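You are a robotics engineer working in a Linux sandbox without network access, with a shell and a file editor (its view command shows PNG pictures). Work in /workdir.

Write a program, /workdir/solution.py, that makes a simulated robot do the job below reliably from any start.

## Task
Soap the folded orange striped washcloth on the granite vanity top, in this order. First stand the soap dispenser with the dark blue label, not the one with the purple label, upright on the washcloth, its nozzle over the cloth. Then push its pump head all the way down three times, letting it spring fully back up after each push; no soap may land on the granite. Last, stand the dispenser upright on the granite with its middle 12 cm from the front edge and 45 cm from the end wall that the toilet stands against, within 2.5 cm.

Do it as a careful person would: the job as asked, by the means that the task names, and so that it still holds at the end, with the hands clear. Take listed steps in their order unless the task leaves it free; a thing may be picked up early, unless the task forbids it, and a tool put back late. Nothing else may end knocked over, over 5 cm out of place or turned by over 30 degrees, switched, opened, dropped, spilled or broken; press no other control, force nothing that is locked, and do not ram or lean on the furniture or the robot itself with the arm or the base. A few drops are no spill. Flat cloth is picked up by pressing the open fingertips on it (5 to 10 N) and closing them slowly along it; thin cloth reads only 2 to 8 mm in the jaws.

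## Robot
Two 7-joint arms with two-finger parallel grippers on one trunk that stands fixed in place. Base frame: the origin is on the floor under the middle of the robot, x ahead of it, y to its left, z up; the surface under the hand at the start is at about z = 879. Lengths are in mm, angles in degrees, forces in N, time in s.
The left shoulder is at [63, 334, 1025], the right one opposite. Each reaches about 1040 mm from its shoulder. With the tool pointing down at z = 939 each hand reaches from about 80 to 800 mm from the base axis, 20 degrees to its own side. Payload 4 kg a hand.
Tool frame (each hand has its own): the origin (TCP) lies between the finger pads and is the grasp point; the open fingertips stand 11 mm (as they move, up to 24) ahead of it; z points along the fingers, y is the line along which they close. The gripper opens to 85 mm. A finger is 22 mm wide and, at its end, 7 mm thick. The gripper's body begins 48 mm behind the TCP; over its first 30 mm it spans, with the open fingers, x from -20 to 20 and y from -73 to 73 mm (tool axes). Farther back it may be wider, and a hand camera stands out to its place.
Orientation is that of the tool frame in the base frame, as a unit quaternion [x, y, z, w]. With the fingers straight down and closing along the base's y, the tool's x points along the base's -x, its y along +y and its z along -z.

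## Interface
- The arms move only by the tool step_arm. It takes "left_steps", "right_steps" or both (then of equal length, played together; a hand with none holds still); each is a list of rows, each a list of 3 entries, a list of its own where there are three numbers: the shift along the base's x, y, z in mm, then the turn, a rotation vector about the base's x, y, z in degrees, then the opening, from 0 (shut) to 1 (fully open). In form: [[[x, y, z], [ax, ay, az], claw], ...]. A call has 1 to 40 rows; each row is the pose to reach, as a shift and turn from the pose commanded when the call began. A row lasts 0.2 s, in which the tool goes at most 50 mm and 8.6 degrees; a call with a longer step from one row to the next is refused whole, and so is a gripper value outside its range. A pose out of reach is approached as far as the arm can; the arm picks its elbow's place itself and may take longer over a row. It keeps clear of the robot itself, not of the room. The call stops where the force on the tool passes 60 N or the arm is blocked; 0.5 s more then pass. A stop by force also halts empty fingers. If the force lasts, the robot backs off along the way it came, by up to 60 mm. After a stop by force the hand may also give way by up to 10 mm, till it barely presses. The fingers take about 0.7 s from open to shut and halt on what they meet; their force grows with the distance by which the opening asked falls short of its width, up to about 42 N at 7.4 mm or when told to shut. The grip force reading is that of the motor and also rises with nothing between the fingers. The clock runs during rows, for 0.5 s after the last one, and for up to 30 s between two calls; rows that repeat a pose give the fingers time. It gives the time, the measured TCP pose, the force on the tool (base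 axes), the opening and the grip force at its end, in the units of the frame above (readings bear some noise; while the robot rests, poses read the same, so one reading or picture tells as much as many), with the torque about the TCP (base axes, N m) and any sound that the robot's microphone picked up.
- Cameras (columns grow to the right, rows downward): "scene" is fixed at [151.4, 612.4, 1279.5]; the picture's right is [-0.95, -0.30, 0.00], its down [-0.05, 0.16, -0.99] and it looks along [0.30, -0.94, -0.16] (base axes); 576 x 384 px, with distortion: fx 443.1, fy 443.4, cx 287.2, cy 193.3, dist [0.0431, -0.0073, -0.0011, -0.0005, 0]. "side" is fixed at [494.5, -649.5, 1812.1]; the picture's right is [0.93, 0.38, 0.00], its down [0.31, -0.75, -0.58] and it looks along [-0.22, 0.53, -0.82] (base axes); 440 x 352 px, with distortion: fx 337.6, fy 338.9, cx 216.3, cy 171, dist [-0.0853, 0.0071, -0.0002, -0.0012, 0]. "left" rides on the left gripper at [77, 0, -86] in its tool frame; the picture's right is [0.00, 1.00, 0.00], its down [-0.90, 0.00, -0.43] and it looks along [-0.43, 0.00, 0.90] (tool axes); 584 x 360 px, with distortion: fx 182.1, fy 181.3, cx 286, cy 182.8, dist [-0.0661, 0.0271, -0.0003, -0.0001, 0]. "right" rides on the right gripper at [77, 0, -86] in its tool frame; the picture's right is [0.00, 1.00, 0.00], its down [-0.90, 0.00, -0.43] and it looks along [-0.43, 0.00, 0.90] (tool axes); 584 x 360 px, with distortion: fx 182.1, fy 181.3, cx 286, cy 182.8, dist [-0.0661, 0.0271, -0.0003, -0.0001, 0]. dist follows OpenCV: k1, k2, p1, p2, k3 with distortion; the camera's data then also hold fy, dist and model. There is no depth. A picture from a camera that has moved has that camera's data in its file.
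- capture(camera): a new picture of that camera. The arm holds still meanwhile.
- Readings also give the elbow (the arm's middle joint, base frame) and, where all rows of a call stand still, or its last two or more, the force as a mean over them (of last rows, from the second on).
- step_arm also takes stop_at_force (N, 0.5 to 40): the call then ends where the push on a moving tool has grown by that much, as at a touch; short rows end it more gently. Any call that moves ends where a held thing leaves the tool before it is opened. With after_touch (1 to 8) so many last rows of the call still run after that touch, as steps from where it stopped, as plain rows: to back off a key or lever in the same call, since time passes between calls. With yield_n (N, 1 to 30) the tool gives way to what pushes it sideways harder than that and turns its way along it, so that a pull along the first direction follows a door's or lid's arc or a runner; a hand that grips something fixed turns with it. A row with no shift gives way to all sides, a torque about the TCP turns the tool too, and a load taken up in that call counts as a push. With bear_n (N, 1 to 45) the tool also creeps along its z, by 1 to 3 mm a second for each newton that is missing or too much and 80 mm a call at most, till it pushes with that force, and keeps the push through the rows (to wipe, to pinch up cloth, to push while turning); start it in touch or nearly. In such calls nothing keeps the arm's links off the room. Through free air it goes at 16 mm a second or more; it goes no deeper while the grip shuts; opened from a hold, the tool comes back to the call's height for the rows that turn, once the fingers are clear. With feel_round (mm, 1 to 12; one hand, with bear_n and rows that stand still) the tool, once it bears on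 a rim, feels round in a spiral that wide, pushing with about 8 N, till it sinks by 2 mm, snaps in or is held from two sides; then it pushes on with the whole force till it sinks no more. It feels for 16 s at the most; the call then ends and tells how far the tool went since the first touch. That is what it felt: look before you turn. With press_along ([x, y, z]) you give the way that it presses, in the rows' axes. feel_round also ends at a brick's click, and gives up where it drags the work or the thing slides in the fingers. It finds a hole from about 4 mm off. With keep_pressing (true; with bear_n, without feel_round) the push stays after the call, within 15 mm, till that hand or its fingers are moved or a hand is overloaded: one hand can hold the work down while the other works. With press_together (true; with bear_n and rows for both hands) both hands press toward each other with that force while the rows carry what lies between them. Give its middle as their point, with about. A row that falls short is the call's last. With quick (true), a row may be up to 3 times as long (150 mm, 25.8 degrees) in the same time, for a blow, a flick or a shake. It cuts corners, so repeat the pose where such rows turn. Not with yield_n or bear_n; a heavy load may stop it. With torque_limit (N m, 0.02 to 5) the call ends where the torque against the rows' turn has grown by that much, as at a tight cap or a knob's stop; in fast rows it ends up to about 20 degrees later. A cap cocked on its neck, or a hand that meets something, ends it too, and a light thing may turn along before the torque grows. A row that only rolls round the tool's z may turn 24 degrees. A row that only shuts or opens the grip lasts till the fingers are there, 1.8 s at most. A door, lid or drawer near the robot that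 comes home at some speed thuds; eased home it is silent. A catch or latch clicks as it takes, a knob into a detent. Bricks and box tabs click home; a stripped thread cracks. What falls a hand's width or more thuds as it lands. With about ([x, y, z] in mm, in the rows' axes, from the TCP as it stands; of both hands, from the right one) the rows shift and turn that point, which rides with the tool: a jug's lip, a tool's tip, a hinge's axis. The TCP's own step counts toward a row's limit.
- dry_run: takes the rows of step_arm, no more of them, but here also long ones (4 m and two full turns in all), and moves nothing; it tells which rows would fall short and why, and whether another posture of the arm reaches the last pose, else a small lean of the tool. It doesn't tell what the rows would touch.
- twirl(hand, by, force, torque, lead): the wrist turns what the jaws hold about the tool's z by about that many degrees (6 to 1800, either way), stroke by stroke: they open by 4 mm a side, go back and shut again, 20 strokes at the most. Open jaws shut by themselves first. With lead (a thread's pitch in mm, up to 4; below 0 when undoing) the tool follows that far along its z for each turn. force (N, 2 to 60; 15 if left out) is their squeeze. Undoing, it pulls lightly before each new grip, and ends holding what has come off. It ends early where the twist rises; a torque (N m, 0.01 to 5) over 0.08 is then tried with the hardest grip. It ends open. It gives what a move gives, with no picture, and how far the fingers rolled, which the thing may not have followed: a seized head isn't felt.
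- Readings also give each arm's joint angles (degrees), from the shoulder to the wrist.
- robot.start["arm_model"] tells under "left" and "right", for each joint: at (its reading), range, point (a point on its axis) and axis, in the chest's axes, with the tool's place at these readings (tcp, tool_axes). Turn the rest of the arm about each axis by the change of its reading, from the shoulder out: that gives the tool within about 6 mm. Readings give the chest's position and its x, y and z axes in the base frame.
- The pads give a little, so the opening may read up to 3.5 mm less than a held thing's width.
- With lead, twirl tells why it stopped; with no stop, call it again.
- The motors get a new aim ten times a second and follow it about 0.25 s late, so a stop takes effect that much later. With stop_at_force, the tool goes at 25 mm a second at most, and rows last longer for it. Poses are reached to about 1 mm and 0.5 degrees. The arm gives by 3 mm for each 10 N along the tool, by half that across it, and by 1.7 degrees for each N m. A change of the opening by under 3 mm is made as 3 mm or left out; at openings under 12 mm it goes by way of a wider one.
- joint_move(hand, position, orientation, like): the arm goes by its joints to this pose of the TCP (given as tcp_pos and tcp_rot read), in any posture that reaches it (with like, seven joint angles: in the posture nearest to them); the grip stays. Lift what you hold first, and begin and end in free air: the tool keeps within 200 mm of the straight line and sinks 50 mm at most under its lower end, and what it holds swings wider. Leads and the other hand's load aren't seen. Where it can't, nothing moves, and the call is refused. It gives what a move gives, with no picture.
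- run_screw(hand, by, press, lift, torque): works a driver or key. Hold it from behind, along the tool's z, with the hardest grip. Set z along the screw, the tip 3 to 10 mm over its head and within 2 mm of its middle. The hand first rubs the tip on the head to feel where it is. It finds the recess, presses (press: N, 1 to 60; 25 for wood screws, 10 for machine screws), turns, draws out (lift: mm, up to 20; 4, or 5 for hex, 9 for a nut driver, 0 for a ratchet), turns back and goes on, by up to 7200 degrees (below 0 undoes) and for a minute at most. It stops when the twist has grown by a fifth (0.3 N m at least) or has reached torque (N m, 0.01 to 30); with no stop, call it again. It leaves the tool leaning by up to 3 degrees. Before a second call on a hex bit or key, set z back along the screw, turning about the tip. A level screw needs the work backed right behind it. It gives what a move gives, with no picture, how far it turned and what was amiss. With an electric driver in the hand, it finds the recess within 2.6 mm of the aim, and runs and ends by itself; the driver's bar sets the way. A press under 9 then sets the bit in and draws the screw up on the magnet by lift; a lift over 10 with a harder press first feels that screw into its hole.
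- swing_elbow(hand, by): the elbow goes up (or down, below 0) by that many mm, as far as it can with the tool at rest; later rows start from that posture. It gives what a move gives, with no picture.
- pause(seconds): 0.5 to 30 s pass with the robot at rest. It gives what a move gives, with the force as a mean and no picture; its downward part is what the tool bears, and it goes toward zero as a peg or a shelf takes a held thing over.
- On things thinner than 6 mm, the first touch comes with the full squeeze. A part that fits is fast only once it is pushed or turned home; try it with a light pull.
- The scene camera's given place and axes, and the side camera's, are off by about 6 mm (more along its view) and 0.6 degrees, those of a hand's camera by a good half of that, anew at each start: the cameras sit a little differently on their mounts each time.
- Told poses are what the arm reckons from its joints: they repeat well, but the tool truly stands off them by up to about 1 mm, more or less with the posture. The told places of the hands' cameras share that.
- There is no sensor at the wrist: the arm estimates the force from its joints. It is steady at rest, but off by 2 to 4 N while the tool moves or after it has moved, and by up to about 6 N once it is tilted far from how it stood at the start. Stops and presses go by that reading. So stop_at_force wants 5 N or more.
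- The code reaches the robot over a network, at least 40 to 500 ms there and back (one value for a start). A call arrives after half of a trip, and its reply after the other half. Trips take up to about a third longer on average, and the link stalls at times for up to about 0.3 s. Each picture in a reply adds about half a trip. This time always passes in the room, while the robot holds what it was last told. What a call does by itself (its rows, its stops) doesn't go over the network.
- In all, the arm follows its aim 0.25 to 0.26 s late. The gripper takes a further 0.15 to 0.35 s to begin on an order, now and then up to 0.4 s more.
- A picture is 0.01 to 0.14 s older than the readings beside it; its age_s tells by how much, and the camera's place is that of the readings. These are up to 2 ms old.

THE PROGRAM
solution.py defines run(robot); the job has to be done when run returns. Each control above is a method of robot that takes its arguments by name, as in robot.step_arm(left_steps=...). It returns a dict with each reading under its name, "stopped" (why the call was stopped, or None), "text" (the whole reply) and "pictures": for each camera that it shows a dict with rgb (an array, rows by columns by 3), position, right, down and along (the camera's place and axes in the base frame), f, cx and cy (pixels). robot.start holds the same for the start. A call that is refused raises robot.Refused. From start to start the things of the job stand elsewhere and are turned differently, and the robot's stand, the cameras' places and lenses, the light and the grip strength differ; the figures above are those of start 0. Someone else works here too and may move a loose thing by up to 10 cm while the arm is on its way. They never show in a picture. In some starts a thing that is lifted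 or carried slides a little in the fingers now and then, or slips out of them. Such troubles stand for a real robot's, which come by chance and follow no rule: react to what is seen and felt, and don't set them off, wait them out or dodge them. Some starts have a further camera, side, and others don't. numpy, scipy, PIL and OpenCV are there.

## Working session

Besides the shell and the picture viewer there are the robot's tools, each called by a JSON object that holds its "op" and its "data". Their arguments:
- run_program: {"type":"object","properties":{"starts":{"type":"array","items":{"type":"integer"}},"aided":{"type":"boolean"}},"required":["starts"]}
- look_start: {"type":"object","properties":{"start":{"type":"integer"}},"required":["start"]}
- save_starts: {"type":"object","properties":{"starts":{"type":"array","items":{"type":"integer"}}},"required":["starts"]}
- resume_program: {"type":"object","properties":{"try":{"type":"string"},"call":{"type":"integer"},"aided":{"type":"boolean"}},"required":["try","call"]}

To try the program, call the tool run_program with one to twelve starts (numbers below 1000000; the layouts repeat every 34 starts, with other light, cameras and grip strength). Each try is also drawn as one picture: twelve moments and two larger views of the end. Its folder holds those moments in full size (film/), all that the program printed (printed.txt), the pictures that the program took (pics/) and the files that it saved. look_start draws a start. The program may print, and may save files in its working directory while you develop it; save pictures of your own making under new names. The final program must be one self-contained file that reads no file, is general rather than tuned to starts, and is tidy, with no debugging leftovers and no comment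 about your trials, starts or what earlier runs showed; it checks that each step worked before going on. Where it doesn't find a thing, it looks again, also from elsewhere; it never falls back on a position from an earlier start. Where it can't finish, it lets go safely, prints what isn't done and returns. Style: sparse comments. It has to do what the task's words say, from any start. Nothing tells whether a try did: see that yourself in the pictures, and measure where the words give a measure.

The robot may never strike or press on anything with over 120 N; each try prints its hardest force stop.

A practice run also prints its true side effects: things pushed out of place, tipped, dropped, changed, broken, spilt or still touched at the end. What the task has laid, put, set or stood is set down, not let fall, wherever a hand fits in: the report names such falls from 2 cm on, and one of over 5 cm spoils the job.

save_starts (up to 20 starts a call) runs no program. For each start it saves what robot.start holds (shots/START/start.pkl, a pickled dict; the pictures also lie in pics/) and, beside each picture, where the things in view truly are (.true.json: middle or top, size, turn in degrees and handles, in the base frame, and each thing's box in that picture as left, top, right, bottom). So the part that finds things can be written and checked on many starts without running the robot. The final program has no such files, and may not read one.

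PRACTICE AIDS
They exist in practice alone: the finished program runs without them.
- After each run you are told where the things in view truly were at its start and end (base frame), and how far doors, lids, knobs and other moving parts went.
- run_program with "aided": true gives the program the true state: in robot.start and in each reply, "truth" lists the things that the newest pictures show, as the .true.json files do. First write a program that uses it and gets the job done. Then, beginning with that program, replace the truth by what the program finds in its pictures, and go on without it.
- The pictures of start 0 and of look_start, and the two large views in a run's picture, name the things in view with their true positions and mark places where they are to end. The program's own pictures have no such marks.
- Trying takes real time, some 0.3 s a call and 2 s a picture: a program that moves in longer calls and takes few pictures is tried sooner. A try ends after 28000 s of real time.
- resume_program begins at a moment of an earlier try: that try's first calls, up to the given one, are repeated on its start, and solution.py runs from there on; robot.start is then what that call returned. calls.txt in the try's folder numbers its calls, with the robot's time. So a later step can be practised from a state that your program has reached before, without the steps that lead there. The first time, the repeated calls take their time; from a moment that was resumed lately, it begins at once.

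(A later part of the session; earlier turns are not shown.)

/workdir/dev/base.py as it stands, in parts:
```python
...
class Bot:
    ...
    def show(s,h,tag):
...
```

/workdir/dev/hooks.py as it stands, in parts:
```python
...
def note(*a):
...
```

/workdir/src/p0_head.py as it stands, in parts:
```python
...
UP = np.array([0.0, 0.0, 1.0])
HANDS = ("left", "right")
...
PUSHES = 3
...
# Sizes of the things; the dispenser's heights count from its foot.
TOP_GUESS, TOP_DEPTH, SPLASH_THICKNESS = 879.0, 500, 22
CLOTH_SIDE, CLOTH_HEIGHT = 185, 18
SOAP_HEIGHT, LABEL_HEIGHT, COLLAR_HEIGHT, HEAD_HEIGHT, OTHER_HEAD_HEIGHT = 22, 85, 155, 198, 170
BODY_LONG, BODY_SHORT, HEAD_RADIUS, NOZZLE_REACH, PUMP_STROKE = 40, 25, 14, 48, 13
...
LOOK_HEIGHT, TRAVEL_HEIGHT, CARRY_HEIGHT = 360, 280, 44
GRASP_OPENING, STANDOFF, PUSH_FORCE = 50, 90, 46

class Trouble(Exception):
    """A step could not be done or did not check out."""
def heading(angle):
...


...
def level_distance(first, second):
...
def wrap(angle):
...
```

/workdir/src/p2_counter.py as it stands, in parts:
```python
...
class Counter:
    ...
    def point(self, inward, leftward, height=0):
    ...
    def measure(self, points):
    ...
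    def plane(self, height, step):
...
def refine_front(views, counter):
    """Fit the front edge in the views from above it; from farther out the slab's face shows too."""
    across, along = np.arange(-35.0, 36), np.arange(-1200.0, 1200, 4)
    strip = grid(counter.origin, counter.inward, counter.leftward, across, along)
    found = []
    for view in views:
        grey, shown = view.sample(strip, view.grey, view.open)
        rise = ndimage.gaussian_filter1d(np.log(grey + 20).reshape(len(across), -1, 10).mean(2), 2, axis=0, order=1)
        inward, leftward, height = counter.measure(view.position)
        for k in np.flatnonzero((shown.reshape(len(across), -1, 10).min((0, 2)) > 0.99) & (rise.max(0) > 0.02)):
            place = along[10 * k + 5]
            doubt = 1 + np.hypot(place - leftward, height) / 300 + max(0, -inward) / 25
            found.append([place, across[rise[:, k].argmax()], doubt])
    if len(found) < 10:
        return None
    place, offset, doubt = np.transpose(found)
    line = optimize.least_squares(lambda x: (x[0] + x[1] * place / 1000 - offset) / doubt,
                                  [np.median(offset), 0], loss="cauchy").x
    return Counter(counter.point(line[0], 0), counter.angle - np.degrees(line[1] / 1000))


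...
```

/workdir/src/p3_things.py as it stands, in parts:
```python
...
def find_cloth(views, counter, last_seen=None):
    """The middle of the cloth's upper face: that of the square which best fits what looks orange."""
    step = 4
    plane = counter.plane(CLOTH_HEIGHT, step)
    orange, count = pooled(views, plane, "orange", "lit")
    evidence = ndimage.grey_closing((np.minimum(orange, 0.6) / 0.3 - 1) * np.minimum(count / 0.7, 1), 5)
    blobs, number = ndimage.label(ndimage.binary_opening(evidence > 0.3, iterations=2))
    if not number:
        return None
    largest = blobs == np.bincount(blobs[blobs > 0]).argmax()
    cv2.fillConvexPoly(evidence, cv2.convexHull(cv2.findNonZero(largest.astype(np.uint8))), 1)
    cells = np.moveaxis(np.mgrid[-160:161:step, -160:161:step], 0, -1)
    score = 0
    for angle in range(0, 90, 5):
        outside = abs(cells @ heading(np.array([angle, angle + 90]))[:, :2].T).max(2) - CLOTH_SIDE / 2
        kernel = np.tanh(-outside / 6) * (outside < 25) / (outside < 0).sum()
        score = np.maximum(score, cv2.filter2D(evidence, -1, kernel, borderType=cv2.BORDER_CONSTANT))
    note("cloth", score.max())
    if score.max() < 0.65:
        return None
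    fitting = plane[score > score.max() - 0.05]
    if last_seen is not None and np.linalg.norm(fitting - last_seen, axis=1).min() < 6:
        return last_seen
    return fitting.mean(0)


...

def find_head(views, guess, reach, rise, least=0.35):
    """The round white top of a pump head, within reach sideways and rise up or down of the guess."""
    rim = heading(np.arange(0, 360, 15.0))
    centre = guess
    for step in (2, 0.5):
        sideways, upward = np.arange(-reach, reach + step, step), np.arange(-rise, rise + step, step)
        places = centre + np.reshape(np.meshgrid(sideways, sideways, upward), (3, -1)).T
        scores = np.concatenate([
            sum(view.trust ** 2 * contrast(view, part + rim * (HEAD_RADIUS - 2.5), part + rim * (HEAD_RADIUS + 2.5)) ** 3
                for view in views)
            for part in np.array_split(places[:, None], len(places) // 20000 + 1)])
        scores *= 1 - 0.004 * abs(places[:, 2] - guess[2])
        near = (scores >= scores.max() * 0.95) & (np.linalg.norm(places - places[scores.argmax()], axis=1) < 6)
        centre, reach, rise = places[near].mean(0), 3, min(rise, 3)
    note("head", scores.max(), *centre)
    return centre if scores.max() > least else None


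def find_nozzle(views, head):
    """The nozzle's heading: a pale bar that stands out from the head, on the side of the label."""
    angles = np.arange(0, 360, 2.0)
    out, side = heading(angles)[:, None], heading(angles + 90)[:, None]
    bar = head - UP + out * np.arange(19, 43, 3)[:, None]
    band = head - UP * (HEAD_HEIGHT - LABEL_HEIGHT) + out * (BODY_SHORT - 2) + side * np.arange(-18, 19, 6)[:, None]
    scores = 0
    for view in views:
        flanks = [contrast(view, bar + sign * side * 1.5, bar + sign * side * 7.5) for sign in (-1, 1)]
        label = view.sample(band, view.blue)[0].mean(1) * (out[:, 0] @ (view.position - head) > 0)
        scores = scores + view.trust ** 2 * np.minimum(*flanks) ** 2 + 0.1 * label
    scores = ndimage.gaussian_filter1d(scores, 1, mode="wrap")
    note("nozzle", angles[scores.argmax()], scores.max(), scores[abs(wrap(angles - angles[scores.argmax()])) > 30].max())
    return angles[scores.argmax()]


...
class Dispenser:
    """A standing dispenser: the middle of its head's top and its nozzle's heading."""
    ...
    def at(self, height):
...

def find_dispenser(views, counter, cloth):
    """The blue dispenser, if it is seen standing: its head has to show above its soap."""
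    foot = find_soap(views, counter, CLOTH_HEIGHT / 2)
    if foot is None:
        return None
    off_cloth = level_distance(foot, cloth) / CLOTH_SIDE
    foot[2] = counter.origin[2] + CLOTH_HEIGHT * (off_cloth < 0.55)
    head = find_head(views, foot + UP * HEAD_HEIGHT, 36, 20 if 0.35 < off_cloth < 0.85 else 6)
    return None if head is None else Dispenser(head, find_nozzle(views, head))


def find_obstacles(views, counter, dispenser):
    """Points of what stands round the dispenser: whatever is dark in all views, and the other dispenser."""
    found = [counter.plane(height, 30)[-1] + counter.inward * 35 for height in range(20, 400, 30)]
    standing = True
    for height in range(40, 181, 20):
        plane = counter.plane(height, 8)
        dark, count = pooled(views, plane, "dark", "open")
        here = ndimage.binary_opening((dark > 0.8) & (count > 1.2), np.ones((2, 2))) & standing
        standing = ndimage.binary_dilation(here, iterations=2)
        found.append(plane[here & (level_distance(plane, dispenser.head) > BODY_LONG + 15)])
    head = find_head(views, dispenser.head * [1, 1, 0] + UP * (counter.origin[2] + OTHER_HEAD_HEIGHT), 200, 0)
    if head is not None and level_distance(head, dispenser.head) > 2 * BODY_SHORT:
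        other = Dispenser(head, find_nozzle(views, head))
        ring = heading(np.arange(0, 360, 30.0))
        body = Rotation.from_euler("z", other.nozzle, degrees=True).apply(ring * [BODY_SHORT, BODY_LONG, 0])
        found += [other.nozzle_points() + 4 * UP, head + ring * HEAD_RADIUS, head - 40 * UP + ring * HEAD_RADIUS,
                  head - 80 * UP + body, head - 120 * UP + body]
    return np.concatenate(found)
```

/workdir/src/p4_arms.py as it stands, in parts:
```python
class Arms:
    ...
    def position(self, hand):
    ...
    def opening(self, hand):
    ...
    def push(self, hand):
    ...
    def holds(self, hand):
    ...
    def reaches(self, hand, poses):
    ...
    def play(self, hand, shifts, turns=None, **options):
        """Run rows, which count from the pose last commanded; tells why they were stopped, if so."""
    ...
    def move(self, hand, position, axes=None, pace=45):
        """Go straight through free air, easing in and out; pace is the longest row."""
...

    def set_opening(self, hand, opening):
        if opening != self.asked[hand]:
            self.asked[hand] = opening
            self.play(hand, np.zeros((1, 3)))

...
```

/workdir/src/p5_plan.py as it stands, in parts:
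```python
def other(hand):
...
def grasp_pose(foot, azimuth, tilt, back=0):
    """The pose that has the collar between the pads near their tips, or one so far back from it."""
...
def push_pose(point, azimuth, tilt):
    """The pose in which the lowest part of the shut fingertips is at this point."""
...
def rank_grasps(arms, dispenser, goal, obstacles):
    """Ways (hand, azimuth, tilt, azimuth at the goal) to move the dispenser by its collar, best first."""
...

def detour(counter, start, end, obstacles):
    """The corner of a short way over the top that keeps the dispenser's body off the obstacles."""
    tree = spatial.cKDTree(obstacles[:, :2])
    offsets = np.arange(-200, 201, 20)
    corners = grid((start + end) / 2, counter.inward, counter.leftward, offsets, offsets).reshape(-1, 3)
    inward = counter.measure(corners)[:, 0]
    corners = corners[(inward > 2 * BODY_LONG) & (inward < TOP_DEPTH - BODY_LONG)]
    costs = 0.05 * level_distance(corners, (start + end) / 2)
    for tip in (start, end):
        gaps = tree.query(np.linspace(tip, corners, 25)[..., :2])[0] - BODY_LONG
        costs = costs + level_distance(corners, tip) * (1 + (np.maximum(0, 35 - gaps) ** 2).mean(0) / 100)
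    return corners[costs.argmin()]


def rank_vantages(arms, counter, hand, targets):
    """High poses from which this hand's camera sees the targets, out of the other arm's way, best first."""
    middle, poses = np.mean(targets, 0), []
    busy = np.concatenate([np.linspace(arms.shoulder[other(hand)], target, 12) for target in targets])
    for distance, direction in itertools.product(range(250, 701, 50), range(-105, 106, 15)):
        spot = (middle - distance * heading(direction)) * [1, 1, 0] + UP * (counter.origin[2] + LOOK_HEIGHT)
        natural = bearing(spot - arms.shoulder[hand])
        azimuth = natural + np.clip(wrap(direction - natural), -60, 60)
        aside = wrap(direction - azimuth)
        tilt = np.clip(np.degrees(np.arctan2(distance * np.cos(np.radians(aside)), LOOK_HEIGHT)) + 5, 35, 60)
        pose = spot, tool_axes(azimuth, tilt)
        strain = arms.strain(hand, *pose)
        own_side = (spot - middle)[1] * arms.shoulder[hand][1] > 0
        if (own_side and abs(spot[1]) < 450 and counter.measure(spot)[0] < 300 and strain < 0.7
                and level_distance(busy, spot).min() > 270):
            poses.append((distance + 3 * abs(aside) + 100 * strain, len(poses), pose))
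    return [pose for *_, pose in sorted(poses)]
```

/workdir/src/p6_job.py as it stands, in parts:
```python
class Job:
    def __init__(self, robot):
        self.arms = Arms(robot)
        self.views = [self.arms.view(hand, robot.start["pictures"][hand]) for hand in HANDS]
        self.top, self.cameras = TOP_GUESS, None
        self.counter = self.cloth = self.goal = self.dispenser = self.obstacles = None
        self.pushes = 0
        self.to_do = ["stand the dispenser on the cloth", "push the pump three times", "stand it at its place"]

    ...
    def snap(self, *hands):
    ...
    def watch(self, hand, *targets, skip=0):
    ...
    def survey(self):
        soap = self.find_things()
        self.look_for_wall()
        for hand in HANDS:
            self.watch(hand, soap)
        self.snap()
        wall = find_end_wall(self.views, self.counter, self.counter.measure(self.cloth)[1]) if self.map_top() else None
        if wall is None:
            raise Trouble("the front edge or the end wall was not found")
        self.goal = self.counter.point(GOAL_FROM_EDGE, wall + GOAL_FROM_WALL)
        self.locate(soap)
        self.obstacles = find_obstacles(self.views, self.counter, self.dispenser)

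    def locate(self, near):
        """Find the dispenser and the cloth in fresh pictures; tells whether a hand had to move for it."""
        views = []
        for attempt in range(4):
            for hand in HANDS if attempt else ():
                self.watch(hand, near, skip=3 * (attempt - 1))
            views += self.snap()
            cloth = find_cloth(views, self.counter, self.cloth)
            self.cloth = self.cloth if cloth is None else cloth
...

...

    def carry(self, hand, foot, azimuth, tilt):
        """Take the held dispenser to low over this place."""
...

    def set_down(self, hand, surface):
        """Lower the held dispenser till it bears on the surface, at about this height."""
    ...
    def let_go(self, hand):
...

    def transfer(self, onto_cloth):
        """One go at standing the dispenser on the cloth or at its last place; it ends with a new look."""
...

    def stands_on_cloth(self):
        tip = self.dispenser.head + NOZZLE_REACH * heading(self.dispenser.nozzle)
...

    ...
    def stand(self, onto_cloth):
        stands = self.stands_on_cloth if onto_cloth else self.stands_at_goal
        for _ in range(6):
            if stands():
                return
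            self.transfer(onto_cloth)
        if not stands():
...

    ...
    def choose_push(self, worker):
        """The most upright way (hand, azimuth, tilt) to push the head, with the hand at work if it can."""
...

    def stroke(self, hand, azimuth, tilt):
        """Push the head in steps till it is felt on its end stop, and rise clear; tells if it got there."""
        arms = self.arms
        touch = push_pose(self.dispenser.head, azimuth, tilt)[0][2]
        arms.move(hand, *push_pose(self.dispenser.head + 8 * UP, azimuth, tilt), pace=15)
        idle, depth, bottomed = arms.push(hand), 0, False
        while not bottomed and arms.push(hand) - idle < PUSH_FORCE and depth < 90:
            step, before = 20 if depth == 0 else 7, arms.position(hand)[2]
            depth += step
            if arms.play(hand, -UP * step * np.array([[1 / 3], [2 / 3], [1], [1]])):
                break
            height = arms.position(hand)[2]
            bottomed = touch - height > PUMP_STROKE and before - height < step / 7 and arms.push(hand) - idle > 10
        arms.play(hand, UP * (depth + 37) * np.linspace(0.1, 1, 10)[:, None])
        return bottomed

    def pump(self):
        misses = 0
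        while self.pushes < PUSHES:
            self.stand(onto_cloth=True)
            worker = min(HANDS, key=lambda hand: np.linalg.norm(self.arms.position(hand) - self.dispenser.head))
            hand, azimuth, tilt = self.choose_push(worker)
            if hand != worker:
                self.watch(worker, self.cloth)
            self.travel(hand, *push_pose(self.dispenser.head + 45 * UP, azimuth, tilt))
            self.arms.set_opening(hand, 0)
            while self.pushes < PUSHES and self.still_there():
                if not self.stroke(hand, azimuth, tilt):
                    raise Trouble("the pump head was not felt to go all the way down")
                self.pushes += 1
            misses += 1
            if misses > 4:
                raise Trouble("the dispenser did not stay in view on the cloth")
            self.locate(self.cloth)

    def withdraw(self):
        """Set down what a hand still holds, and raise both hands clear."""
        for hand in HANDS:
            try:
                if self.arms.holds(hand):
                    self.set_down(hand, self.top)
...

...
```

```bash
cd /workdir && python3 - <<'E'
s=open('src/p0_head.py').read()
s=s.replace("TOP_GUESS, TOP_DEPTH, SPLASH_THICKNESS = 879.0, 500, 22","TOP_GUESS, TOP_DEPTH, EDGE_ROUNDING, SPLASH_THICKNESS = 879.0, 500, 4, 22")
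s=s.replace("GRASP_OPENING, STANDOFF, PUSH_FORCE = 50, 90, 46","GRASP_OPENING, STANDOFF, PUSH_STEP, PUSH_FORCE = 50, 90, 7, 44")
open('src/p0_head.py','w').write(s)
s=open('src/p2_counter.py').read()
s=s.replace("counter.point(line[0], 0)","counter.point(line[0] - EDGE_ROUNDING, 0)")
open('src/p2_counter.py','w').write(s)

s=open('src/p3_things.py').read()
s=s.replace('''    fitting = plane[score > score.max() - 0.05]
    if last_seen is not None and np.linalg.norm(fitting - last_seen, axis=1).min() < 6:
        return last_seen
    return fitting.mean(0)
''','''    if last_seen is not None and score[level_distance(plane, last_seen) < 6].max(initial=-1) > score.max() - 0.25:
        return last_seen
    return plane[score > score.max() - 0.05].mean(0)
''')
s=s.replace("def find_head(views, guess, reach, rise, least=0.35):","def find_head(views, counter, guess, reach, rise, least=0.3):")
s=s.replace("        scores *= 1 - 0.004 * abs(places[:, 2] - guess[2])\n","        scores *= (1 - 0.004 * abs(places[:, 2] - guess[2])) * (counter.measure(places)[:, 0] < TOP_DEPTH)\n")
s=s.replace("def find_nozzle(views, head):","def find_nozzle(views, head, expected=None):")
s=s.replace("    scores = 0\n    for view in views:\n        flanks","    scores = 0 if expected is None else 0.25 * np.exp(-(wrap(angles - expected) / 20) ** 2)\n    for view in views:\n        flanks")
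s=s.replace("def find_dispenser(views, counter, cloth):","def find_dispenser(views, counter, cloth, expected):")
s=s.replace("find_head(views, foot + UP","find_head(views, counter, foot + UP")
s=s.replace("Dispenser(head, find_nozzle(views, head))\n\n\ndef find_obs","Dispenser(head, find_nozzle(views, head, expected and expected.nozzle))\n\n\ndef find_obs")
s=s.replace("""    head = find_head(views, dispenser.head * [1, 1, 0] + UP * (counter.origin[2] + OTHER_HEAD_HEIGHT), 200, 0)
""","""    beside = dispenser.head * [1, 1, 0] + UP * (counter.origin[2] + OTHER_HEAD_HEIGHT)
    head = find_head(views, counter, beside, 200, 0, least=0.2 * len(views))
""")
open('src/p3_things.py','w').write(s)

s=open('src/p5_plan.py').read()
i=s.index('def detour'); j=s.index('def rank_vantages')
s=s[:i]+'''def way_out(dispenser, end, obstacles):
    """Where to take the dispenser first, unturned: narrow end first, as thin things beside it may not show."""
    start = dispenser.at(0)
    if level_distance(obstacles, start).min() > 130:
        return start
    squeeze = np.column_stack([heading(dispenser.nozzle), heading(dispenser.nozzle + 90) * BODY_SHORT / BODY_LONG])
    angles = np.arange(0, 360, 5.0)
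    exits = start + 80 * heading(angles)
    gaps = spatial.cKDTree(obstacles @ squeeze).query(np.linspace(start, exits, 10) @ squeeze)[0] - BODY_SHORT
    crowding = (np.maximum(0, 18 - gaps) ** 2).mean(0)
    return exits[(level_distance(exits, end) + 5 * crowding + 600 * np.cos(np.radians(angles - dispenser.nozzle)) ** 2).argmin()]


'''+s[i:]
open('src/p5_plan.py','w').write(s)

s=open('src/p6_job.py').read()
s=s.replace("        self.pushes = 0\n","        self.cloth_views, self.pushes = [], 0\n")
s=s.replace('''        self.locate(soap)
''','''        self.cloth_views = list(self.views)
        self.locate(soap)
''')
i=s.index('    def locate('); j=s.index('    def carry(')
s=s[:i]+'''    def track_cloth(self, views):
        """Fit the cloth in all the views that were taken since it last moved."""
        cloth = find_cloth(views, self.counter, last_seen=self.cloth)
        if cloth is not None:
            self.cloth_views = self.cloth_views + views if cloth is self.cloth else views
            pooled_fit = find_cloth(self.cloth_views, self.counter)
            self.cloth = cloth if pooled_fit is None else pooled_fit

    def locate(self, near):
        """Find the dispenser and the cloth in fresh pictures; tells whether a hand had to move for it."""
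        views = []
        for attempt in range(4):
            for hand in HANDS if attempt else ():
                self.watch(hand, near, skip=3 * (attempt - 1))
            views += self.snap()
            self.track_cloth(views[-2:])
            dispenser = find_dispenser(views, self.counter, self.cloth, self.dispenser)
            if dispenser is not None:
                self.dispenser = dispenser
                return attempt > 0
        raise Trouble("the blue dispenser was not seen standing")

    def still_there(self):
        """A last look from close by, where the hand's shadow may dim the head; it refines the head's place."""
        head = find_head(self.snap(), self.counter, self.dispenser.head, 60, 0, least=0.2)
        if head is None or level_distance(head, self.dispenser.head) > 9:
            return False
        self.dispenser.head = (self.dispenser.head + head) / 2
        return True

    # Moving the dispenser

    def choose_grasp(self, goal, skip):
        foot, up = self.dispenser.at(0), UP * CARRY_HEIGHT
        ways = rank_grasps(self.arms, self.dispenser, goal, self.obstacles)
        for hand, first, tilt, last in (ways[skip:] + ways)[:12]:
            self.watch(other(hand), foot, goal)
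            if self.arms.reaches(hand, [grasp_pose(foot + 2 * up, first, tilt, STANDOFF), grasp_pose(foot, first, tilt),
                                        grasp_pose(foot + up, first, tilt), grasp_pose(goal + up, last, tilt),
                                        grasp_pose(goal, last, tilt), grasp_pose(goal, last, tilt, STANDOFF)]):
                return hand, first, tilt, last
        raise Trouble("no hand reaches both the dispenser and its place")

    def pick(self, hand, azimuth, tilt):
        """Shut the fingers on the collar, looking again on the way in; tells whether they hold it."""
        arms, planned = self.arms, self.dispenser
        self.travel(hand, *grasp_pose(planned.at(0), azimuth, tilt, STANDOFF))
        arms.set_opening(hand, GRASP_OPENING)
        moved_away = self.locate(planned.at(0))
        seen = self.dispenser
        if moved_away or level_distance(seen.head, planned.head) > 15 or abs(wrap(seen.nozzle - planned.nozzle)) > 12:
            return False
        arms.move(hand, *grasp_pose(seen.at(0), azimuth, tilt, STANDOFF / 2), pace=20)
        if self.still_there():
            arms.move(hand, *grasp_pose(seen.at(0), azimuth, tilt), pace=12)
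            arms.set_opening(hand, 0)
            if abs(arms.opening(hand) - 2 * HEAD_RADIUS) < 5:
                return True
        self.let_go(hand)
        return False

'''+s[j:]
i=s.index('    def transfer('); j=s.index('    def stands_on_cloth(')
s=s[:i]+'''    def transfer(self, onto_cloth, attempt):
        """One go at standing the dispenser on the cloth or at its last place; it ends with a new look."""
        hand, first, tilt, last = self.choose_grasp(self.cloth if onto_cloth else self.goal, skip=3 * (attempt // 2))
        if not self.pick(hand, first, tilt):
            self.locate(self.dispenser.at(0))
            return
        start, goal = self.dispenser.at(0), self.cloth if onto_cloth else self.goal
        clear = way_out(self.dispenser, goal, self.obstacles)
        corner = detour(self.counter, clear, goal, self.obstacles)
        share = level_distance(clear, corner) / (level_distance(clear, corner) + level_distance(corner, goal) + 1)
        way = [(start, first), (clear, first), (corner, first + share * wrap(last - first))]
        try:
            for place, azimuth in way:
                self.carry(hand, place, azimuth, tilt)
            for _ in range(3):
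                self.carry(hand, goal, last, tilt)
                if onto_cloth:
                    self.track_cloth(self.snap())
                if not onto_cloth or level_distance(self.cloth, goal) < 12:
                    break
                goal = self.cloth
            self.set_down(hand, goal[2])
            self.dispenser.nozzle += last - first
        except Trouble as trouble:
            print(f"Trying again: {trouble}.")
            if self.arms.holds(hand):
                for place, azimuth in way[::-1]:
                    self.carry(hand, place, azimuth, tilt)
                self.set_down(hand, start[2])
        self.let_go(hand)
        self.locate(goal)

'''+s[j:]
s=s.replace('''        for _ in range(6):
            if stands():
                return
            self.transfer(onto_cloth)''','''        for attempt in range(8):
            if stands():
                return
            self.transfer(onto_cloth, attempt)''')
i=s.index('    def stroke('); j=s.index('    def withdraw(')
s=s[:i]+'''    def stroke(self, hand, azimuth, tilt):
        """Push the head in steps till it is felt on its end stop, and rise clear; tells how far it went."""
        arms = self.arms
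        arms.move(hand, *push_pose(self.dispenser.head + 8 * UP, azimuth, tilt), pace=15)
        idle, heights, forces, bottomed = arms.push(hand), [arms.position(hand)[2]], [0], False
        while not bottomed and heights[0] - heights[-1] < (40 if forces[-1] > 3 else 24):
            if PUSH_STEP * (len(heights) - 1) - (heights[0] - heights[-1]) > 30:
                # A far-stretched arm lags; it only presses harder in one unbroken push.
                rest = float(np.clip(PUSH_FORCE - forces[-1], 5, 40))
                bottomed = bool(arms.play(hand, -UP * np.arange(3, 49, 3)[:, None], stop_at_force=rest))
                break
            if arms.play(hand, -UP * PUSH_STEP * np.array([[0.5], [1], [1], [1]])):
                break
            heights.append(arms.position(hand)[2])
            forces.append(max(forces[-1], arms.push(hand) - idle))
            travel = np.interp(2.5, forces, heights) - heights[-1]
            bottomed = forces[-1] > PUSH_FORCE or travel > PUMP_STROKE and heights[-2] - heights[-1] < 1
        travel = np.interp(2.5, forces, heights) - heights[-1]
        note("stroke", travel, bottomed, np.round(heights[0] - np.array(heights), 1).tolist(), np.round(forces).tolist())
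        arms.play(hand, UP * np.linspace(0.1, 1, 10)[:, None] * PUSH_STEP * len(heights))
        arms.move(hand, *push_pose(self.dispenser.head + 45 * UP, azimuth, tilt))
        if travel > 0 and not (bottomed and travel > PUMP_STROKE):
            raise Trouble("the pump head was not felt to go from its top to its end stop")
        arms.pause(1.5)
        return bottomed

    def pump(self):
        for _ in range(5):
            self.stand(onto_cloth=True)
            worker = min(HANDS, key=lambda hand: np.linalg.norm(self.arms.position(hand) - self.dispenser.head))
            hand, azimuth, tilt = self.choose_push(worker)
            if hand != worker:
                self.watch(worker, self.cloth)
            self.travel(hand, *push_pose(self.dispenser.head + 45 * UP, azimuth, tilt))
            self.arms.set_opening(hand, 0)
            while self.still_there() and self.stroke(hand, azimuth, tilt):
                self.pushes += 1
                if self.pushes == PUSHES:
                    return
            self.watch(hand, self.cloth)
            self.locate(self.cloth)
        raise Trouble("the pump head was not met where it was seen")

'''+s[j:]
open('src/p6_job.py','w').write(s)
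s=open('src/p4_arms.py').read()
s=s.replace('''    def set_opening(''','''    def pause(self, seconds):
        self.now.update(self.robot.pause(seconds=seconds))

    def set_opening(''')
open('src/p4_arms.py','w').write(s)
E
./build.sh
```

```text
1055 solution.py
```

{"op": "run_program", "data": {"starts": [72,105,76,77,78,79,80,81], "aided": true}}

```text
start 72: the program ran to its end; ended at 170 s after 113 calls; force stops 0; side effects: none; picture: runs/017_start72/film.png
truly, at the start (base frame, mm): blue soap bottle middle [682.0, 176.0, 961.0], turned -145.0 degrees; orange washcloth middle [335.0, -73.0, 890.0], its own corners [[425.0, 29.0, 882.0], [409.0, 32.0, 887.0], [409.0, 35.0, 893.0], [426.0, 13.0, 897.0]], 27% lying open; blue soap pump middle [678.0, 181.0, 1072.0], slid to -0.0 (shut 0.0, open 13.0); vanity top top [390.0, -330.0, 879.0], turned 180.0 degrees; mini hair clip jaw middle [500.0, -40.0, 884.0], turned to -0.0 degrees (shut 0.0, open 55.0); tall plastic cup middle [615.0, -26.0, 963.0], turned -125.0 degrees; lilac soap pump middle [684.0, 79.0, 1044.0], slid to -0.0 (shut 0.0, open 13.0)
truly, at the end (base frame, mm): blue soap bottle middle [353.0, -301.0, 961.0], turned -148.0 degrees; orange washcloth middle [335.0, -73.0, 890.0], its own corners [[425.0, 29.0, 882.0], [409.0, 32.0, 887.0], [409.0, 35.0, 893.0], [426.0, 12.0, 897.0]], 27% lying open; blue soap pump middle [348.0, -295.0, 1072.0], slid to -0.0 (shut 0.0, open 13.0); vanity top top [390.0, -330.0, 879.0], turned 180.0 degrees; paper towel roll middle [534.0, -514.0, 1023.0], turned 180.0 degrees; paper towel stand middle [534.0, -514.0, 1040.0], turned -145.0 degrees; lilac soap pump middle [684.0, 79.0, 1044.0], slid to -0.0 (shut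 0.0, open 13.0); cold faucet handle middle [677.0, 262.0, 944.0], turned to 0.2 degrees (shut 0.0, open 75.0)
truly, parts that move: blue soap pump slides from 0 (shut) to 13 (open) mm: -0 at the start, -0 to 13 on the way, -0 at the end; mini hair clip jaw turns from 0 (shut) to 55 (open) degrees: -0 at the start, -0 to -0 on the way, -0 at the end; lilac soap pump slides from 0 (shut) to 13 (open) mm: -0 at the start, -0 to -0 on the way, -0 at the end; cold faucet handle turns from 0 (shut) to 75 (open) degrees: 0.1 at the start, 0.1 to 0.2 on the way, 0.2 at the end; bathroom spray trigger turns from 0 (shut) to 22 (open) degrees: -0 at the start, -0 to -0 on the way, -0 at the end; hot faucet handle turns from 0 (shut) to 75 (open) degrees: 0 at the start, 0 to 0 on the way, 0 at the end; sink drain lift rod slides from 0 (shut) to 24 (open) mm: -0 at the start, -0 to -0 on the way, -0 at the end; bathroom outlet reset button slides from 0 (shut) to 3 (open) mm: -0 at the start, -0 to -0 on the way, -0 at the end
Done: the cloth is soaped and the dispenser stands at its place.
plans ['r49/40/43', 'r44/40/46'] r44/0 cpu 8 trust [1.0, 1.0] goal [2, -2, -1] end [3.0, -1.0] maxerr [3.6, 2.0, 3.0, 3.1] bottoms 3 at 27N max 40N still [1.4, 0.6, 0.6, 0.5, 1.4]

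start 105: the program ran to its end; ended at 165 s after 116 calls; force stops 0; side effects: none; picture: runs/017_start105/film.png
truly, at the start (base frame, mm): blue soap bottle middle [770.0, 251.0, 961.0], turned -100.0 degrees; orange washcloth middle [783.0, 44.0, 890.0], its own corners [[775.0, 179.0, 882.0], [762.0, 171.0, 887.0], [759.0, 173.0, 893.0], [787.0, 169.0, 897.0]], 27% lying open; blue soap pump middle [762.0, 252.0, 1072.0], slid to -0.0 (shut 0.0, open 13.0); vanity top top [1004.0, -99.0, 879.0], turned -135.0 degrees
truly, at the end (base frame, mm): blue soap bottle middle [958.0, -107.0, 961.0], turned -126.0 degrees; orange washcloth middle [783.0, 44.0, 890.0], its own corners [[775.0, 179.0, 882.0], [761.0, 171.0, 887.0], [759.0, 173.0, 893.0], [787.0, 168.0, 897.0]], 27% lying open; blue soap pump middle [952.0, -102.0, 1072.0], slid to -0.0 (shut 0.0, open 13.0); vanity top top [1004.0, -99.0, 879.0], turned -135.0 degrees; lilac soap pump middle [923.0, 398.0, 1044.0], slid to -0.0 (shut 0.0, open 13.0); cold faucet handle middle [789.0, 523.0, 944.0], turned to 0.0 degrees (shut 0.0, open 75.0); tall plastic cup middle [948.0, 275.0, 963.0], turned -80.0 degrees; paper towel roll middle [1236.0, -127.0, 1023.0], turned -135.0 degrees; sink drain lift rod middle [766.0, 590.0, 951.0], slid to -0.0 (shut 0.0, open 24.0); lilac soap bottle middle [931.0, 399.0, 947.0], turned -85.0 degrees; hot faucet handle middle [698.0, 613.0, 944.0], turned to 0.0 degrees (shut 0.0, open 75.0); paper towel stand middle [1236.0, -127.0, 1040.0], turned -100.0 degrees
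truly, parts that move: blue soap pump slides from 0 (shut) to 13 (open) mm: -0 at the start, -0 to 13 on the way, -0 at the end; bathroom spray trigger turns from 0 (shut) to 22 (open) degrees: -0 at the start, -0 to -0 on the way, -0 at the end; wipes tub lid turns from 0 (shut) to 120 (open) degrees: -0 at the start, -0 to -0 on the way, -0 at the end; hot faucet handle turns from 0 (shut) to 75 (open) degrees: 0 at the start, 0 to 0 on the way, 0 at the end; glass spray trigger turns from 0 (shut) to 22 (open) degrees: -0 at the start, -0 to -0 on the way, -0 at the end; cold faucet handle turns from 0 (shut) to 75 (open) degrees: 0 at the start, 0 to 0 on the way, 0 at the end; sink drain lift rod slides from 0 (shut) to 24 (open) mm: -0 at the start, -0 to -0 on the way, -0 at the end; lilac soap pump slides from 0 (shut) to 13 (open) mm: -0 at the start, -0 to -0 on the way, -0 at the end
Done: the cloth is soaped and the dispenser stands at its place.
plans ['r39/80/28', 'r28/80/14'] l-22/40 cpu 8 trust [1.0, 1.0] goal [3, -4, 0] end [3.0, -1.0] maxerr [2.7, 2.9, 2.0, 4.2] bottoms 3 at 15N max 22N still [1.7, 1.1, 1.1, 1.1, 1.7]

start 76: the program ran to its end; ended at 165 s after 112 calls; force stops 0; side effects: none; picture: runs/017_start76/film.png
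truly, at the start (base frame, mm): blue soap bottle middle [702.0, 115.0, 961.0], turned -145.0 degrees; orange washcloth middle [385.0, -123.0, 890.0], its own corners [[475.0, -21.0, 882.0], [459.0, -18.0, 887.0], [459.0, -15.0, 893.0], [476.0, -37.0, 897.0]], 27% lying open; blue soap pump middle [698.0, 121.0, 1072.0], slid to -0.0 (shut 0.0, open 13.0); vanity top top [440.0, -380.0, 879.0], turned 180.0 degrees; mini hair clip jaw middle [515.0, -42.0, 884.0], turned to -0.0 degrees (shut 0.0, open 55.0); mini hair clip jaw middle [550.0, -90.0, 884.0], turned to -0.0 degrees (shut 0.0, open 55.0); tall plastic cup middle [665.0, -76.0, 963.0], turned -125.0 degrees; lilac soap pump middle [734.0, 29.0, 1044.0], slid to -0.0 (shut 0.0, open 13.0)
truly, at the end (base frame, mm): blue soap bottle middle [400.0, -349.0, 961.0], turned -163.0 degrees; orange washcloth middle [385.0, -123.0, 890.0], its own corners [[475.0, -21.0, 882.0], [459.0, -18.0, 887.0], [459.0, -15.0, 893.0], [476.0, -38.0, 897.0]], 27% lying open; blue soap pump middle [398.0, -342.0, 1072.0], slid to -0.0 (shut 0.0, open 13.0); vanity top top [440.0, -380.0, 879.0], turned 180.0 degrees; paper towel roll middle [584.0, -564.0, 1023.0], turned 180.0 degrees; paper towel stand middle [584.0, -564.0, 1040.0], turned -145.0 degrees; lilac soap pump middle [734.0, 29.0, 1044.0], slid to -0.0 (shut 0.0, open 13.0); mini hair clip jaw middle [515.0, -42.0, 884.0], turned to -0.0 degrees (shut 0.0, open 55.0); cold faucet handle middle [727.0, 212.0, 944.0], turned to 0.0 degrees (shut 0.0, open 75.0)
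truly, parts that move: blue soap pump slides from 0 (shut) to 13 (open) mm: -0 at the start, -0 to 13 on the way, -0 at the end; mini hair clip jaw turns from 0 (shut) to 55 (open) degrees: -0 at the start, -0 to -0 on the way, -0 at the end; mini hair clip jaw turns from 0 (shut) to 55 (open) degrees: -0 at the start, -0 to -0 on the way, -0 at the end; lilac soap pump slides from 0 (shut) to 13 (open) mm: -0 at the start, -0 to -0 on the way, -0 at the end; bathroom spray trigger turns from 0 (shut) to 22 (open) degrees: -0 at the start, -0 to -0 on the way, -0 at the end; hot faucet handle turns from 0 (shut) to 75 (open) degrees: 0 at the start, 0 to 0 on the way, 0 at the end; cold faucet handle turns from 0 (shut) to 75 (open) degrees: 0 at the start, 0 to 0 on the way, 0 at the end; wipes tub lid turns from 0 (shut) to 120 (open) degrees: -0 at the start, -0 to -0 on the way, -0 at the end
Done: the cloth is soaped and the dispenser stands at its place.
plans ['r65/40/63', 'r53/40/37'] r33/0 cpu 7 trust [1.0, 0.99] goal [0, 0, 0] end [0.0, 1.0] maxerr [2.1, 1.8, 5.0, 3.6] bottoms 3 at 34N max 55N still [1.5, 0.8, 0.9, 0.9, 1.6]

start 77: the program ran to its end; ended at 192 s after 128 calls; force stops 0; side effects: none; picture: runs/017_start77/film.png
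truly, at the start (base frame, mm): blue soap bottle middle [652.0, 165.0, 961.0], turned -145.0 degrees; orange washcloth middle [335.0, -73.0, 890.0], its own corners [[425.0, 29.0, 882.0], [409.0, 32.0, 887.0], [409.0, 35.0, 893.0], [426.0, 13.0, 897.0]], 27% lying open; blue soap pump middle [648.0, 171.0, 1072.0], slid to -0.0 (shut 0.0, open 13.0); vanity top top [390.0, -330.0, 879.0], turned 180.0 degrees; wipes tub lid middle [457.0, 727.0, 1094.0], turned to -0.0 degrees (shut 0.0, open 120.0); bathroom spray trigger middle [544.0, 618.0, 1087.0], turned to -0.0 degrees (shut 0.0, open 22.0); wipes tub middle [458.0, 727.0, 984.0], turned -80.0 degrees; bathroom spray middle [563.0, 650.0, 1009.0], turned -30.0 degrees; glass spray trigger middle [662.0, 664.0, 1115.0], turned to -0.0 degrees (shut 0.0, open 22.0); tall plastic cup middle [615.0, -26.0, 963.0], turned -125.0 degrees; lilac soap pump middle [684.0, 79.0, 1044.0], slid to -0.0 (shut 0.0, open 13.0)
truly, at the end (base frame, mm): blue soap bottle middle [352.0, -301.0, 961.0], turned -169.0 degrees; orange washcloth middle [335.0, -73.0, 890.0], its own corners [[425.0, 29.0, 882.0], [409.0, 32.0, 887.0], [409.0, 35.0, 893.0], [426.0, 12.0, 897.0]], 27% lying open; blue soap pump middle [351.0, -293.0, 1072.0], slid to -0.0 (shut 0.0, open 13.0); vanity top top [390.0, -330.0, 879.0], turned 180.0 degrees; paper towel roll middle [534.0, -514.0, 1023.0], turned 180.0 degrees; paper towel stand middle [534.0, -514.0, 1040.0], turned -145.0 degrees; lilac soap pump middle [684.0, 79.0, 1044.0], slid to -0.0 (shut 0.0, open 13.0); cold faucet handle middle [677.0, 262.0, 944.0], turned to 0.0 degrees (shut 0.0, open 75.0)
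truly, parts that move: blue soap pump slides from 0 (shut) to 13 (open) mm: -0 at the start, -0 to 13 on the way, -0 at the end; wipes tub lid turns from 0 (shut) to 120 (open) degrees: -0 at the start, -0 to -0 on the way, -0 at the end; bathroom spray trigger turns from 0 (shut) to 22 (open) degrees: -0 at the start, -0 to -0 on the way, -0 at the end; glass spray trigger turns from 0 (shut) to 22 (open) degrees: -0 at the start, -0 to -0 on the way, -0 at the end; lilac soap pump slides from 0 (shut) to 13 (open) mm: -0 at the start, -0 to -0 on the way, -0 at the end; cold faucet handle turns from 0 (shut) to 75 (open) degrees: 0 at the start, 0 to 0 on the way, 0 at the end; hot faucet handle turns from 0 (shut) to 75 (open) degrees: 0 at the start, 0 to 0 on the way, 0 at the end; sink drain lift rod slides from 0 (shut) to 24 (open) mm: -0 at the start, -0 to -0 on the way, -0 at the end
Done: the cloth is soaped and the dispenser stands at its place.
plans ['r70/35/74', 'r70/40/74', 'r84/40/57'] r44/0 cpu 9 trust [1.0, 1.0] goal [1, -1, 1] end [2.0, -1.0] maxerr [2.0, 3.4, 5.0, 4.0] bottoms 3 at 29N max 51N still [0.4, 1.4, 0.7, 0.6, 0.5, 1.7]
t=51 not still there

start 78: the program ran to its end; ended at 113 s after 117 calls; force stops 0; side effects: orange cloth on the floor; orange cloth was pushed out of place; picture: runs/017_start78/film.png
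truly, at the start (base frame, mm): blue soap bottle middle [652.0, 115.0, 961.0], turned -145.0 degrees; orange washcloth middle [335.0, -123.0, 890.0], its own corners [[425.0, -21.0, 882.0], [409.0, -18.0, 887.0], [409.0, -15.0, 893.0], [426.0, -37.0, 897.0]], 27% lying open; blue soap pump middle [648.0, 121.0, 1072.0], slid to -0.0 (shut 0.0, open 13.0); vanity top top [390.0, -380.0, 879.0], turned 180.0 degrees; lilac soap pump middle [684.0, 29.0, 1044.0], slid to -0.0 (shut 0.0, open 13.0); tall plastic cup middle [615.0, -76.0, 963.0], turned -125.0 degrees; cold faucet handle middle [677.0, 212.0, 944.0], turned to 0.0 degrees (shut 0.0, open 75.0)
truly, at the end (base frame, mm): blue soap bottle middle [333.0, -122.0, 961.0], turned -158.0 degrees; orange washcloth middle [170.0, -204.0, 33.0], its own corners [[271.0, -195.0, 74.0], [235.0, -134.0, 31.0], [73.0, -141.0, 59.0], [10.0, -236.0, 51.0]], 29% lying open; blue soap pump middle [330.0, -114.0, 1072.0], slid to -0.0 (shut 0.0, open 13.0); vanity top top [390.0, -380.0, 879.0], turned 180.0 degrees; paper towel roll middle [534.0, -564.0, 1023.0], turned 180.0 degrees; paper towel stand middle [534.0, -564.0, 1040.0], turned -145.0 degrees; bathroom spray trigger middle [544.0, 568.0, 1087.0], turned to -0.0 degrees (shut 0.0, open 22.0); cold faucet handle middle [677.0, 212.0, 944.0], turned to 0.0 degrees (shut 0.0, open 75.0)
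truly, parts that move: blue soap pump slides from 0 (shut) to 13 (open) mm: -0 at the start, -0 to 0.5 on the way, -0 at the end; lilac soap pump slides from 0 (shut) to 13 (open) mm: -0 at the start, -0 to -0 on the way, -0 at the end; cold faucet handle turns from 0 (shut) to 75 (open) degrees: 0 at the start, 0 to 0 on the way, 0 at the end; bathroom spray trigger turns from 0 (shut) to 22 (open) degrees: -0 at the start, -0 to -0 on the way, -0 at the end; hot faucet handle turns from 0 (shut) to 75 (open) degrees: 0 at the start, 0 to 0 on the way, 0 at the end; sink drain lift rod slides from 0 (shut) to 24 (open) mm: -0 at the start, -0 to -0 on the way, -0 at the end; glass spray trigger turns from 0 (shut) to 22 (open) degrees: -0 at the start, -0 to -0 on the way, -0 at the end; wipes tub lid turns from 0 (shut) to 120 (open) degrees: -0 at the start, -0 to -0 on the way, -0 at the end
Stopped: the pump head was not met where it was seen. Not done: push the pump three times; stand it at its place.
plans ['r67/35/68', 'r67/35/68', 'r77/40/78'] r40/0 cpu 10 trust [1.0, 1.0] goal [1, -1, 1] end [-17.0, 228.0] maxerr [18.3, 14.5, 3.0, 186.3] bottoms 0 at 0N max 5N still [0.8, 0.9, 1.4, 0.4, 0.4, 0.5, 0.5, 0.5]
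t=43 not still there
t=51 not still there
t=64 slide [-1.0, 2.0, -38.0, -14.0, 1.0]
t=72 moved orange washcloth [-145.0, -56.0, -377.0] yaw None>None tilt None
t=72 moved orange washcloth [-3.0, -1.0, -87.0] yaw None>None tilt None
t=72 moved orange washcloth [-8.0, -2.0, -180.0] yaw None>None tilt None
t=74 moved orange washcloth [-9.0, -22.0, -214.0] yaw None>None tilt None
t=85 not still there
t=91 not still there
t=98 not still there
t=104 not still there
t=110 not still there

start 79: the program ran to its end; ended at 173 s after 112 calls; force stops 0; side effects: none; picture: runs/017_start79/film.png
truly, at the start (base frame, mm): blue soap bottle middle [702.0, 115.0, 961.0], turned -145.0 degrees; orange washcloth middle [385.0, -123.0, 890.0], its own corners [[475.0, -21.0, 882.0], [459.0, -18.0, 887.0], [459.0, -15.0, 893.0], [476.0, -37.0, 897.0]], 27% lying open; blue soap pump middle [698.0, 121.0, 1072.0], slid to -0.0 (shut 0.0, open 13.0); vanity top top [440.0, -380.0, 879.0], turned 180.0 degrees; wipes tub lid middle [507.0, 677.0, 1094.0], turned to -0.0 degrees (shut 0.0, open 120.0); bathroom spray trigger middle [594.0, 567.0, 1087.0], turned to -0.0 degrees (shut 0.0, open 22.0); wipes tub middle [508.0, 677.0, 984.0], turned -80.0 degrees; bathroom spray middle [613.0, 600.0, 1009.0], turned -30.0 degrees; glass spray trigger middle [712.0, 614.0, 1115.0], turned to -0.0 degrees (shut 0.0, open 22.0)
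truly, at the end (base frame, mm): blue soap bottle middle [401.0, -349.0, 961.0], turned -163.0 degrees; orange washcloth middle [385.0, -123.0, 890.0], its own corners [[475.0, -21.0, 882.0], [459.0, -18.0, 887.0], [459.0, -15.0, 893.0], [476.0, -38.0, 897.0]], 27% lying open; blue soap pump middle [398.0, -341.0, 1072.0], slid to -0.0 (shut 0.0, open 13.0); vanity top top [440.0, -380.0, 879.0], turned 180.0 degrees; paper towel roll middle [584.0, -564.0, 1023.0], turned 180.0 degrees; paper towel stand middle [584.0, -564.0, 1040.0], turned -145.0 degrees; lilac soap pump middle [734.0, 29.0, 1044.0], slid to -0.0 (shut 0.0, open 13.0)
truly, parts that move: blue soap pump slides from 0 (shut) to 13 (open) mm: -0 at the start, -0 to 13 on the way, -0 at the end; wipes tub lid turns from 0 (shut) to 120 (open) degrees: -0 at the start, -0 to -0 on the way, -0 at the end; bathroom spray trigger turns from 0 (shut) to 22 (open) degrees: -0 at the start, -0 to -0 on the way, -0 at the end; glass spray trigger turns from 0 (shut) to 22 (open) degrees: -0 at the start, -0 to -0 on the way, -0 at the end; hot faucet handle turns from 0 (shut) to 75 (open) degrees: 0 at the start, 0 to 0 on the way, 0 at the end; cold faucet handle turns from 0 (shut) to 75 (open) degrees: 0 at the start, 0 to 0 on the way, 0 at the end; sink drain lift rod slides from 0 (shut) to 24 (open) mm: -0 at the start, -0 to -0 on the way, -0 at the end; lilac soap pump slides from 0 (shut) to 13 (open) mm: -0 at the start, -0 to -0 on the way, -0 at the end
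Done: the cloth is soaped and the dispenser stands at its place.
plans ['r65/40/63', 'r53/40/37'] r33/0 cpu 7 trust [1.0, 0.95] goal [0, -1, 2] end [1.0, 1.0] maxerr [2.8, 4.4, 3.0, 4.0] bottoms 3 at 35N max 52N still [1.4, 0.8, 1.0, 1.0, 1.4]

start 80: the program ran to its end; ended at 174 s after 139 calls; force stops 0; side effects: none; picture: runs/017_start80/film.png
truly, at the start (base frame, mm): blue soap bottle middle [652.0, 165.0, 961.0], turned -145.0 degrees; orange washcloth middle [335.0, -73.0, 890.0], its own corners [[425.0, 29.0, 882.0], [409.0, 32.0, 887.0], [409.0, 35.0, 893.0], [426.0, 13.0, 897.0]], 27% lying open; blue soap pump middle [648.0, 171.0, 1072.0], slid to -0.0 (shut 0.0, open 13.0); vanity top top [390.0, -330.0, 879.0], turned 180.0 degrees; lilac soap pump middle [684.0, 79.0, 1044.0], slid to -0.0 (shut 0.0, open 13.0); mini hair clip jaw middle [465.0, 8.0, 884.0], turned to -0.0 degrees (shut 0.0, open 55.0); mini hair clip jaw middle [500.0, -40.0, 884.0], turned to -0.0 degrees (shut 0.0, open 55.0); tall plastic cup middle [615.0, -26.0, 963.0], turned -125.0 degrees
truly, at the end (base frame, mm): blue soap bottle middle [350.0, -298.0, 961.0], turned -148.0 degrees; orange washcloth middle [335.0, -73.0, 890.0], its own corners [[425.0, 29.0, 882.0], [409.0, 32.0, 887.0], [409.0, 35.0, 893.0], [426.0, 12.0, 897.0]], 27% lying open; blue soap pump middle [346.0, -291.0, 1072.0], slid to -0.0 (shut 0.0, open 13.0); vanity top top [390.0, -330.0, 879.0], turned 180.0 degrees; paper towel roll middle [534.0, -514.0, 1023.0], turned 180.0 degrees; paper towel stand middle [534.0, -514.0, 1040.0], turned -145.0 degrees; lilac soap pump middle [684.0, 79.0, 1044.0], slid to -0.0 (shut 0.0, open 13.0); mini hair clip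 jaw middle [465.0, 8.0, 884.0], turned to -0.0 degrees (shut 0.0, open 55.0); cold faucet handle middle [677.0, 262.0, 944.0], turned to 0.0 degrees (shut 0.0, open 75.0)
truly, parts that move: blue soap pump slides from 0 (shut) to 13 (open) mm: -0 at the start, -0 to 13 on the way, -0 at the end; lilac soap pump slides from 0 (shut) to 13 (open) mm: -0 at the start, -0 to -0 on the way, -0 at the end; mini hair clip jaw turns from 0 (shut) to 55 (open) degrees: -0 at the start, -0 to -0 on the way, -0 at the end; mini hair clip jaw turns from 0 (shut) to 55 (open) degrees: -0 at the start, -0 to -0 on the way, -0 at the end; cold faucet handle turns from 0 (shut) to 75 (open) degrees: 0 at the start, 0 to 0 on the way, 0 at the end; bathroom spray trigger turns from 0 (shut) to 22 (open) degrees: -0 at the start, -0 to -0 on the way, -0 at the end; hot faucet handle turns from 0 (shut) to 75 (open) degrees: 0 at the start, 0 to 0 on the way, 0 at the end; sink drain lift rod slides from 0 (shut) to 24 (open) mm: -0 at the start, -0 to -0 on the way, -0 at the end
Done: the cloth is soaped and the dispenser stands at its place.
plans ['r60/35/44', 'r60/35/44', 'r80/40/74', 'r43/40/47'] r44/0 cpu 10 trust [1.0, 1.0] goal [-1, 0, 1] end [0.0, 2.0] maxerr [2.7, 2.2, 3.0, 3.0] bottoms 3 at 18N max 43N still [0.9, 0.8, 1.2, 0.8, 0.7, 0.8, 1.6]
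t=44 not still there
t=54 not still there
t=71 slide [1.0, -0.0, -3.0, -0.0, 1.0]
t=77 slide [-0.0, 0.0, -3.0, -0.0, 0.0]

start 81: the program ran to its end; ended at 161 s after 123 calls; force stops 0; side effects: none; picture: runs/017_start81/film.png
truly, at the start (base frame, mm): blue soap bottle middle [652.0, 115.0, 961.0], turned -145.0 degrees; orange washcloth middle [335.0, -123.0, 890.0], its own corners [[425.0, -21.0, 882.0], [409.0, -18.0, 887.0], [409.0, -15.0, 893.0], [426.0, -37.0, 897.0]], 27% lying open; blue soap pump middle [648.0, 121.0, 1072.0], slid to -0.0 (shut 0.0, open 13.0); vanity top top [390.0, -380.0, 879.0], turned 180.0 degrees; lilac soap pump middle [684.0, 29.0, 1044.0], slid to -0.0 (shut 0.0, open 13.0); tall plastic cup middle [615.0, -76.0, 963.0], turned -125.0 degrees; lilac soap bottle middle [690.0, 24.0, 947.0], turned -130.0 degrees; cold faucet handle middle [677.0, 212.0, 944.0], turned to 0.0 degrees (shut 0.0, open 75.0)
truly, at the end (base frame, mm): blue soap bottle middle [351.0, -350.0, 961.0], turned -149.0 degrees; orange washcloth middle [335.0, -123.0, 890.0], its own corners [[425.0, -21.0, 882.0], [409.0, -18.0, 887.0], [409.0, -15.0, 893.0], [426.0, -38.0, 897.0]], 27% lying open; blue soap pump middle [347.0, -343.0, 1072.0], slid to -0.0 (shut 0.0, open 13.0); vanity top top [390.0, -380.0, 879.0], turned 180.0 degrees; paper towel roll middle [534.0, -564.0, 1023.0], turned 180.0 degrees; paper towel stand middle [534.0, -564.0, 1040.0], turned -145.0 degrees
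truly, parts that move: blue soap pump slides from 0 (shut) to 13 (open) mm: -0 at the start, -0 to 13 on the way, -0 at the end; lilac soap pump slides from 0 (shut) to 13 (open) mm: -0 at the start, -0 to -0 on the way, -0 at the end; cold faucet handle turns from 0 (shut) to 75 (open) degrees: 0 at the start, 0 to 0 on the way, 0 at the end; bathroom spray trigger turns from 0 (shut) to 22 (open) degrees: -0 at the start, -0 to -0 on the way, -0 at the end; hot faucet handle turns from 0 (shut) to 75 (open) degrees: 0 at the start, 0 to 0 on the way, 0 at the end; sink drain lift rod slides from 0 (shut) to 24 (open) mm: -0 at the start, -0 to -0 on the way, -0 at the end; glass spray trigger turns from 0 (shut) to 22 (open) degrees: -0 at the start, -0 to -0 on the way, -0 at the end; wipes tub lid turns from 0 (shut) to 120 (open) degrees: -0 at the start, -0 to -0 on the way, -0 at the end
Done: the cloth is soaped and the dispenser stands at its place.
plans ['r67/35/68', 'r67/35/68', 'r58/40/47'] r38/0 cpu 9 trust [1.0, 1.0] goal [1, 1, 1] end [1.0, 0.0] maxerr [2.5, 3.3, 3.0, 4.1] bottoms 3 at 21N max 38N still [0.9, 1.0, 0.9, 0.9, 1.0, 1.5]
t=44 not still there
t=63 slide [-1.0, -1.0, -6.0, 4.0, -1.0]
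```

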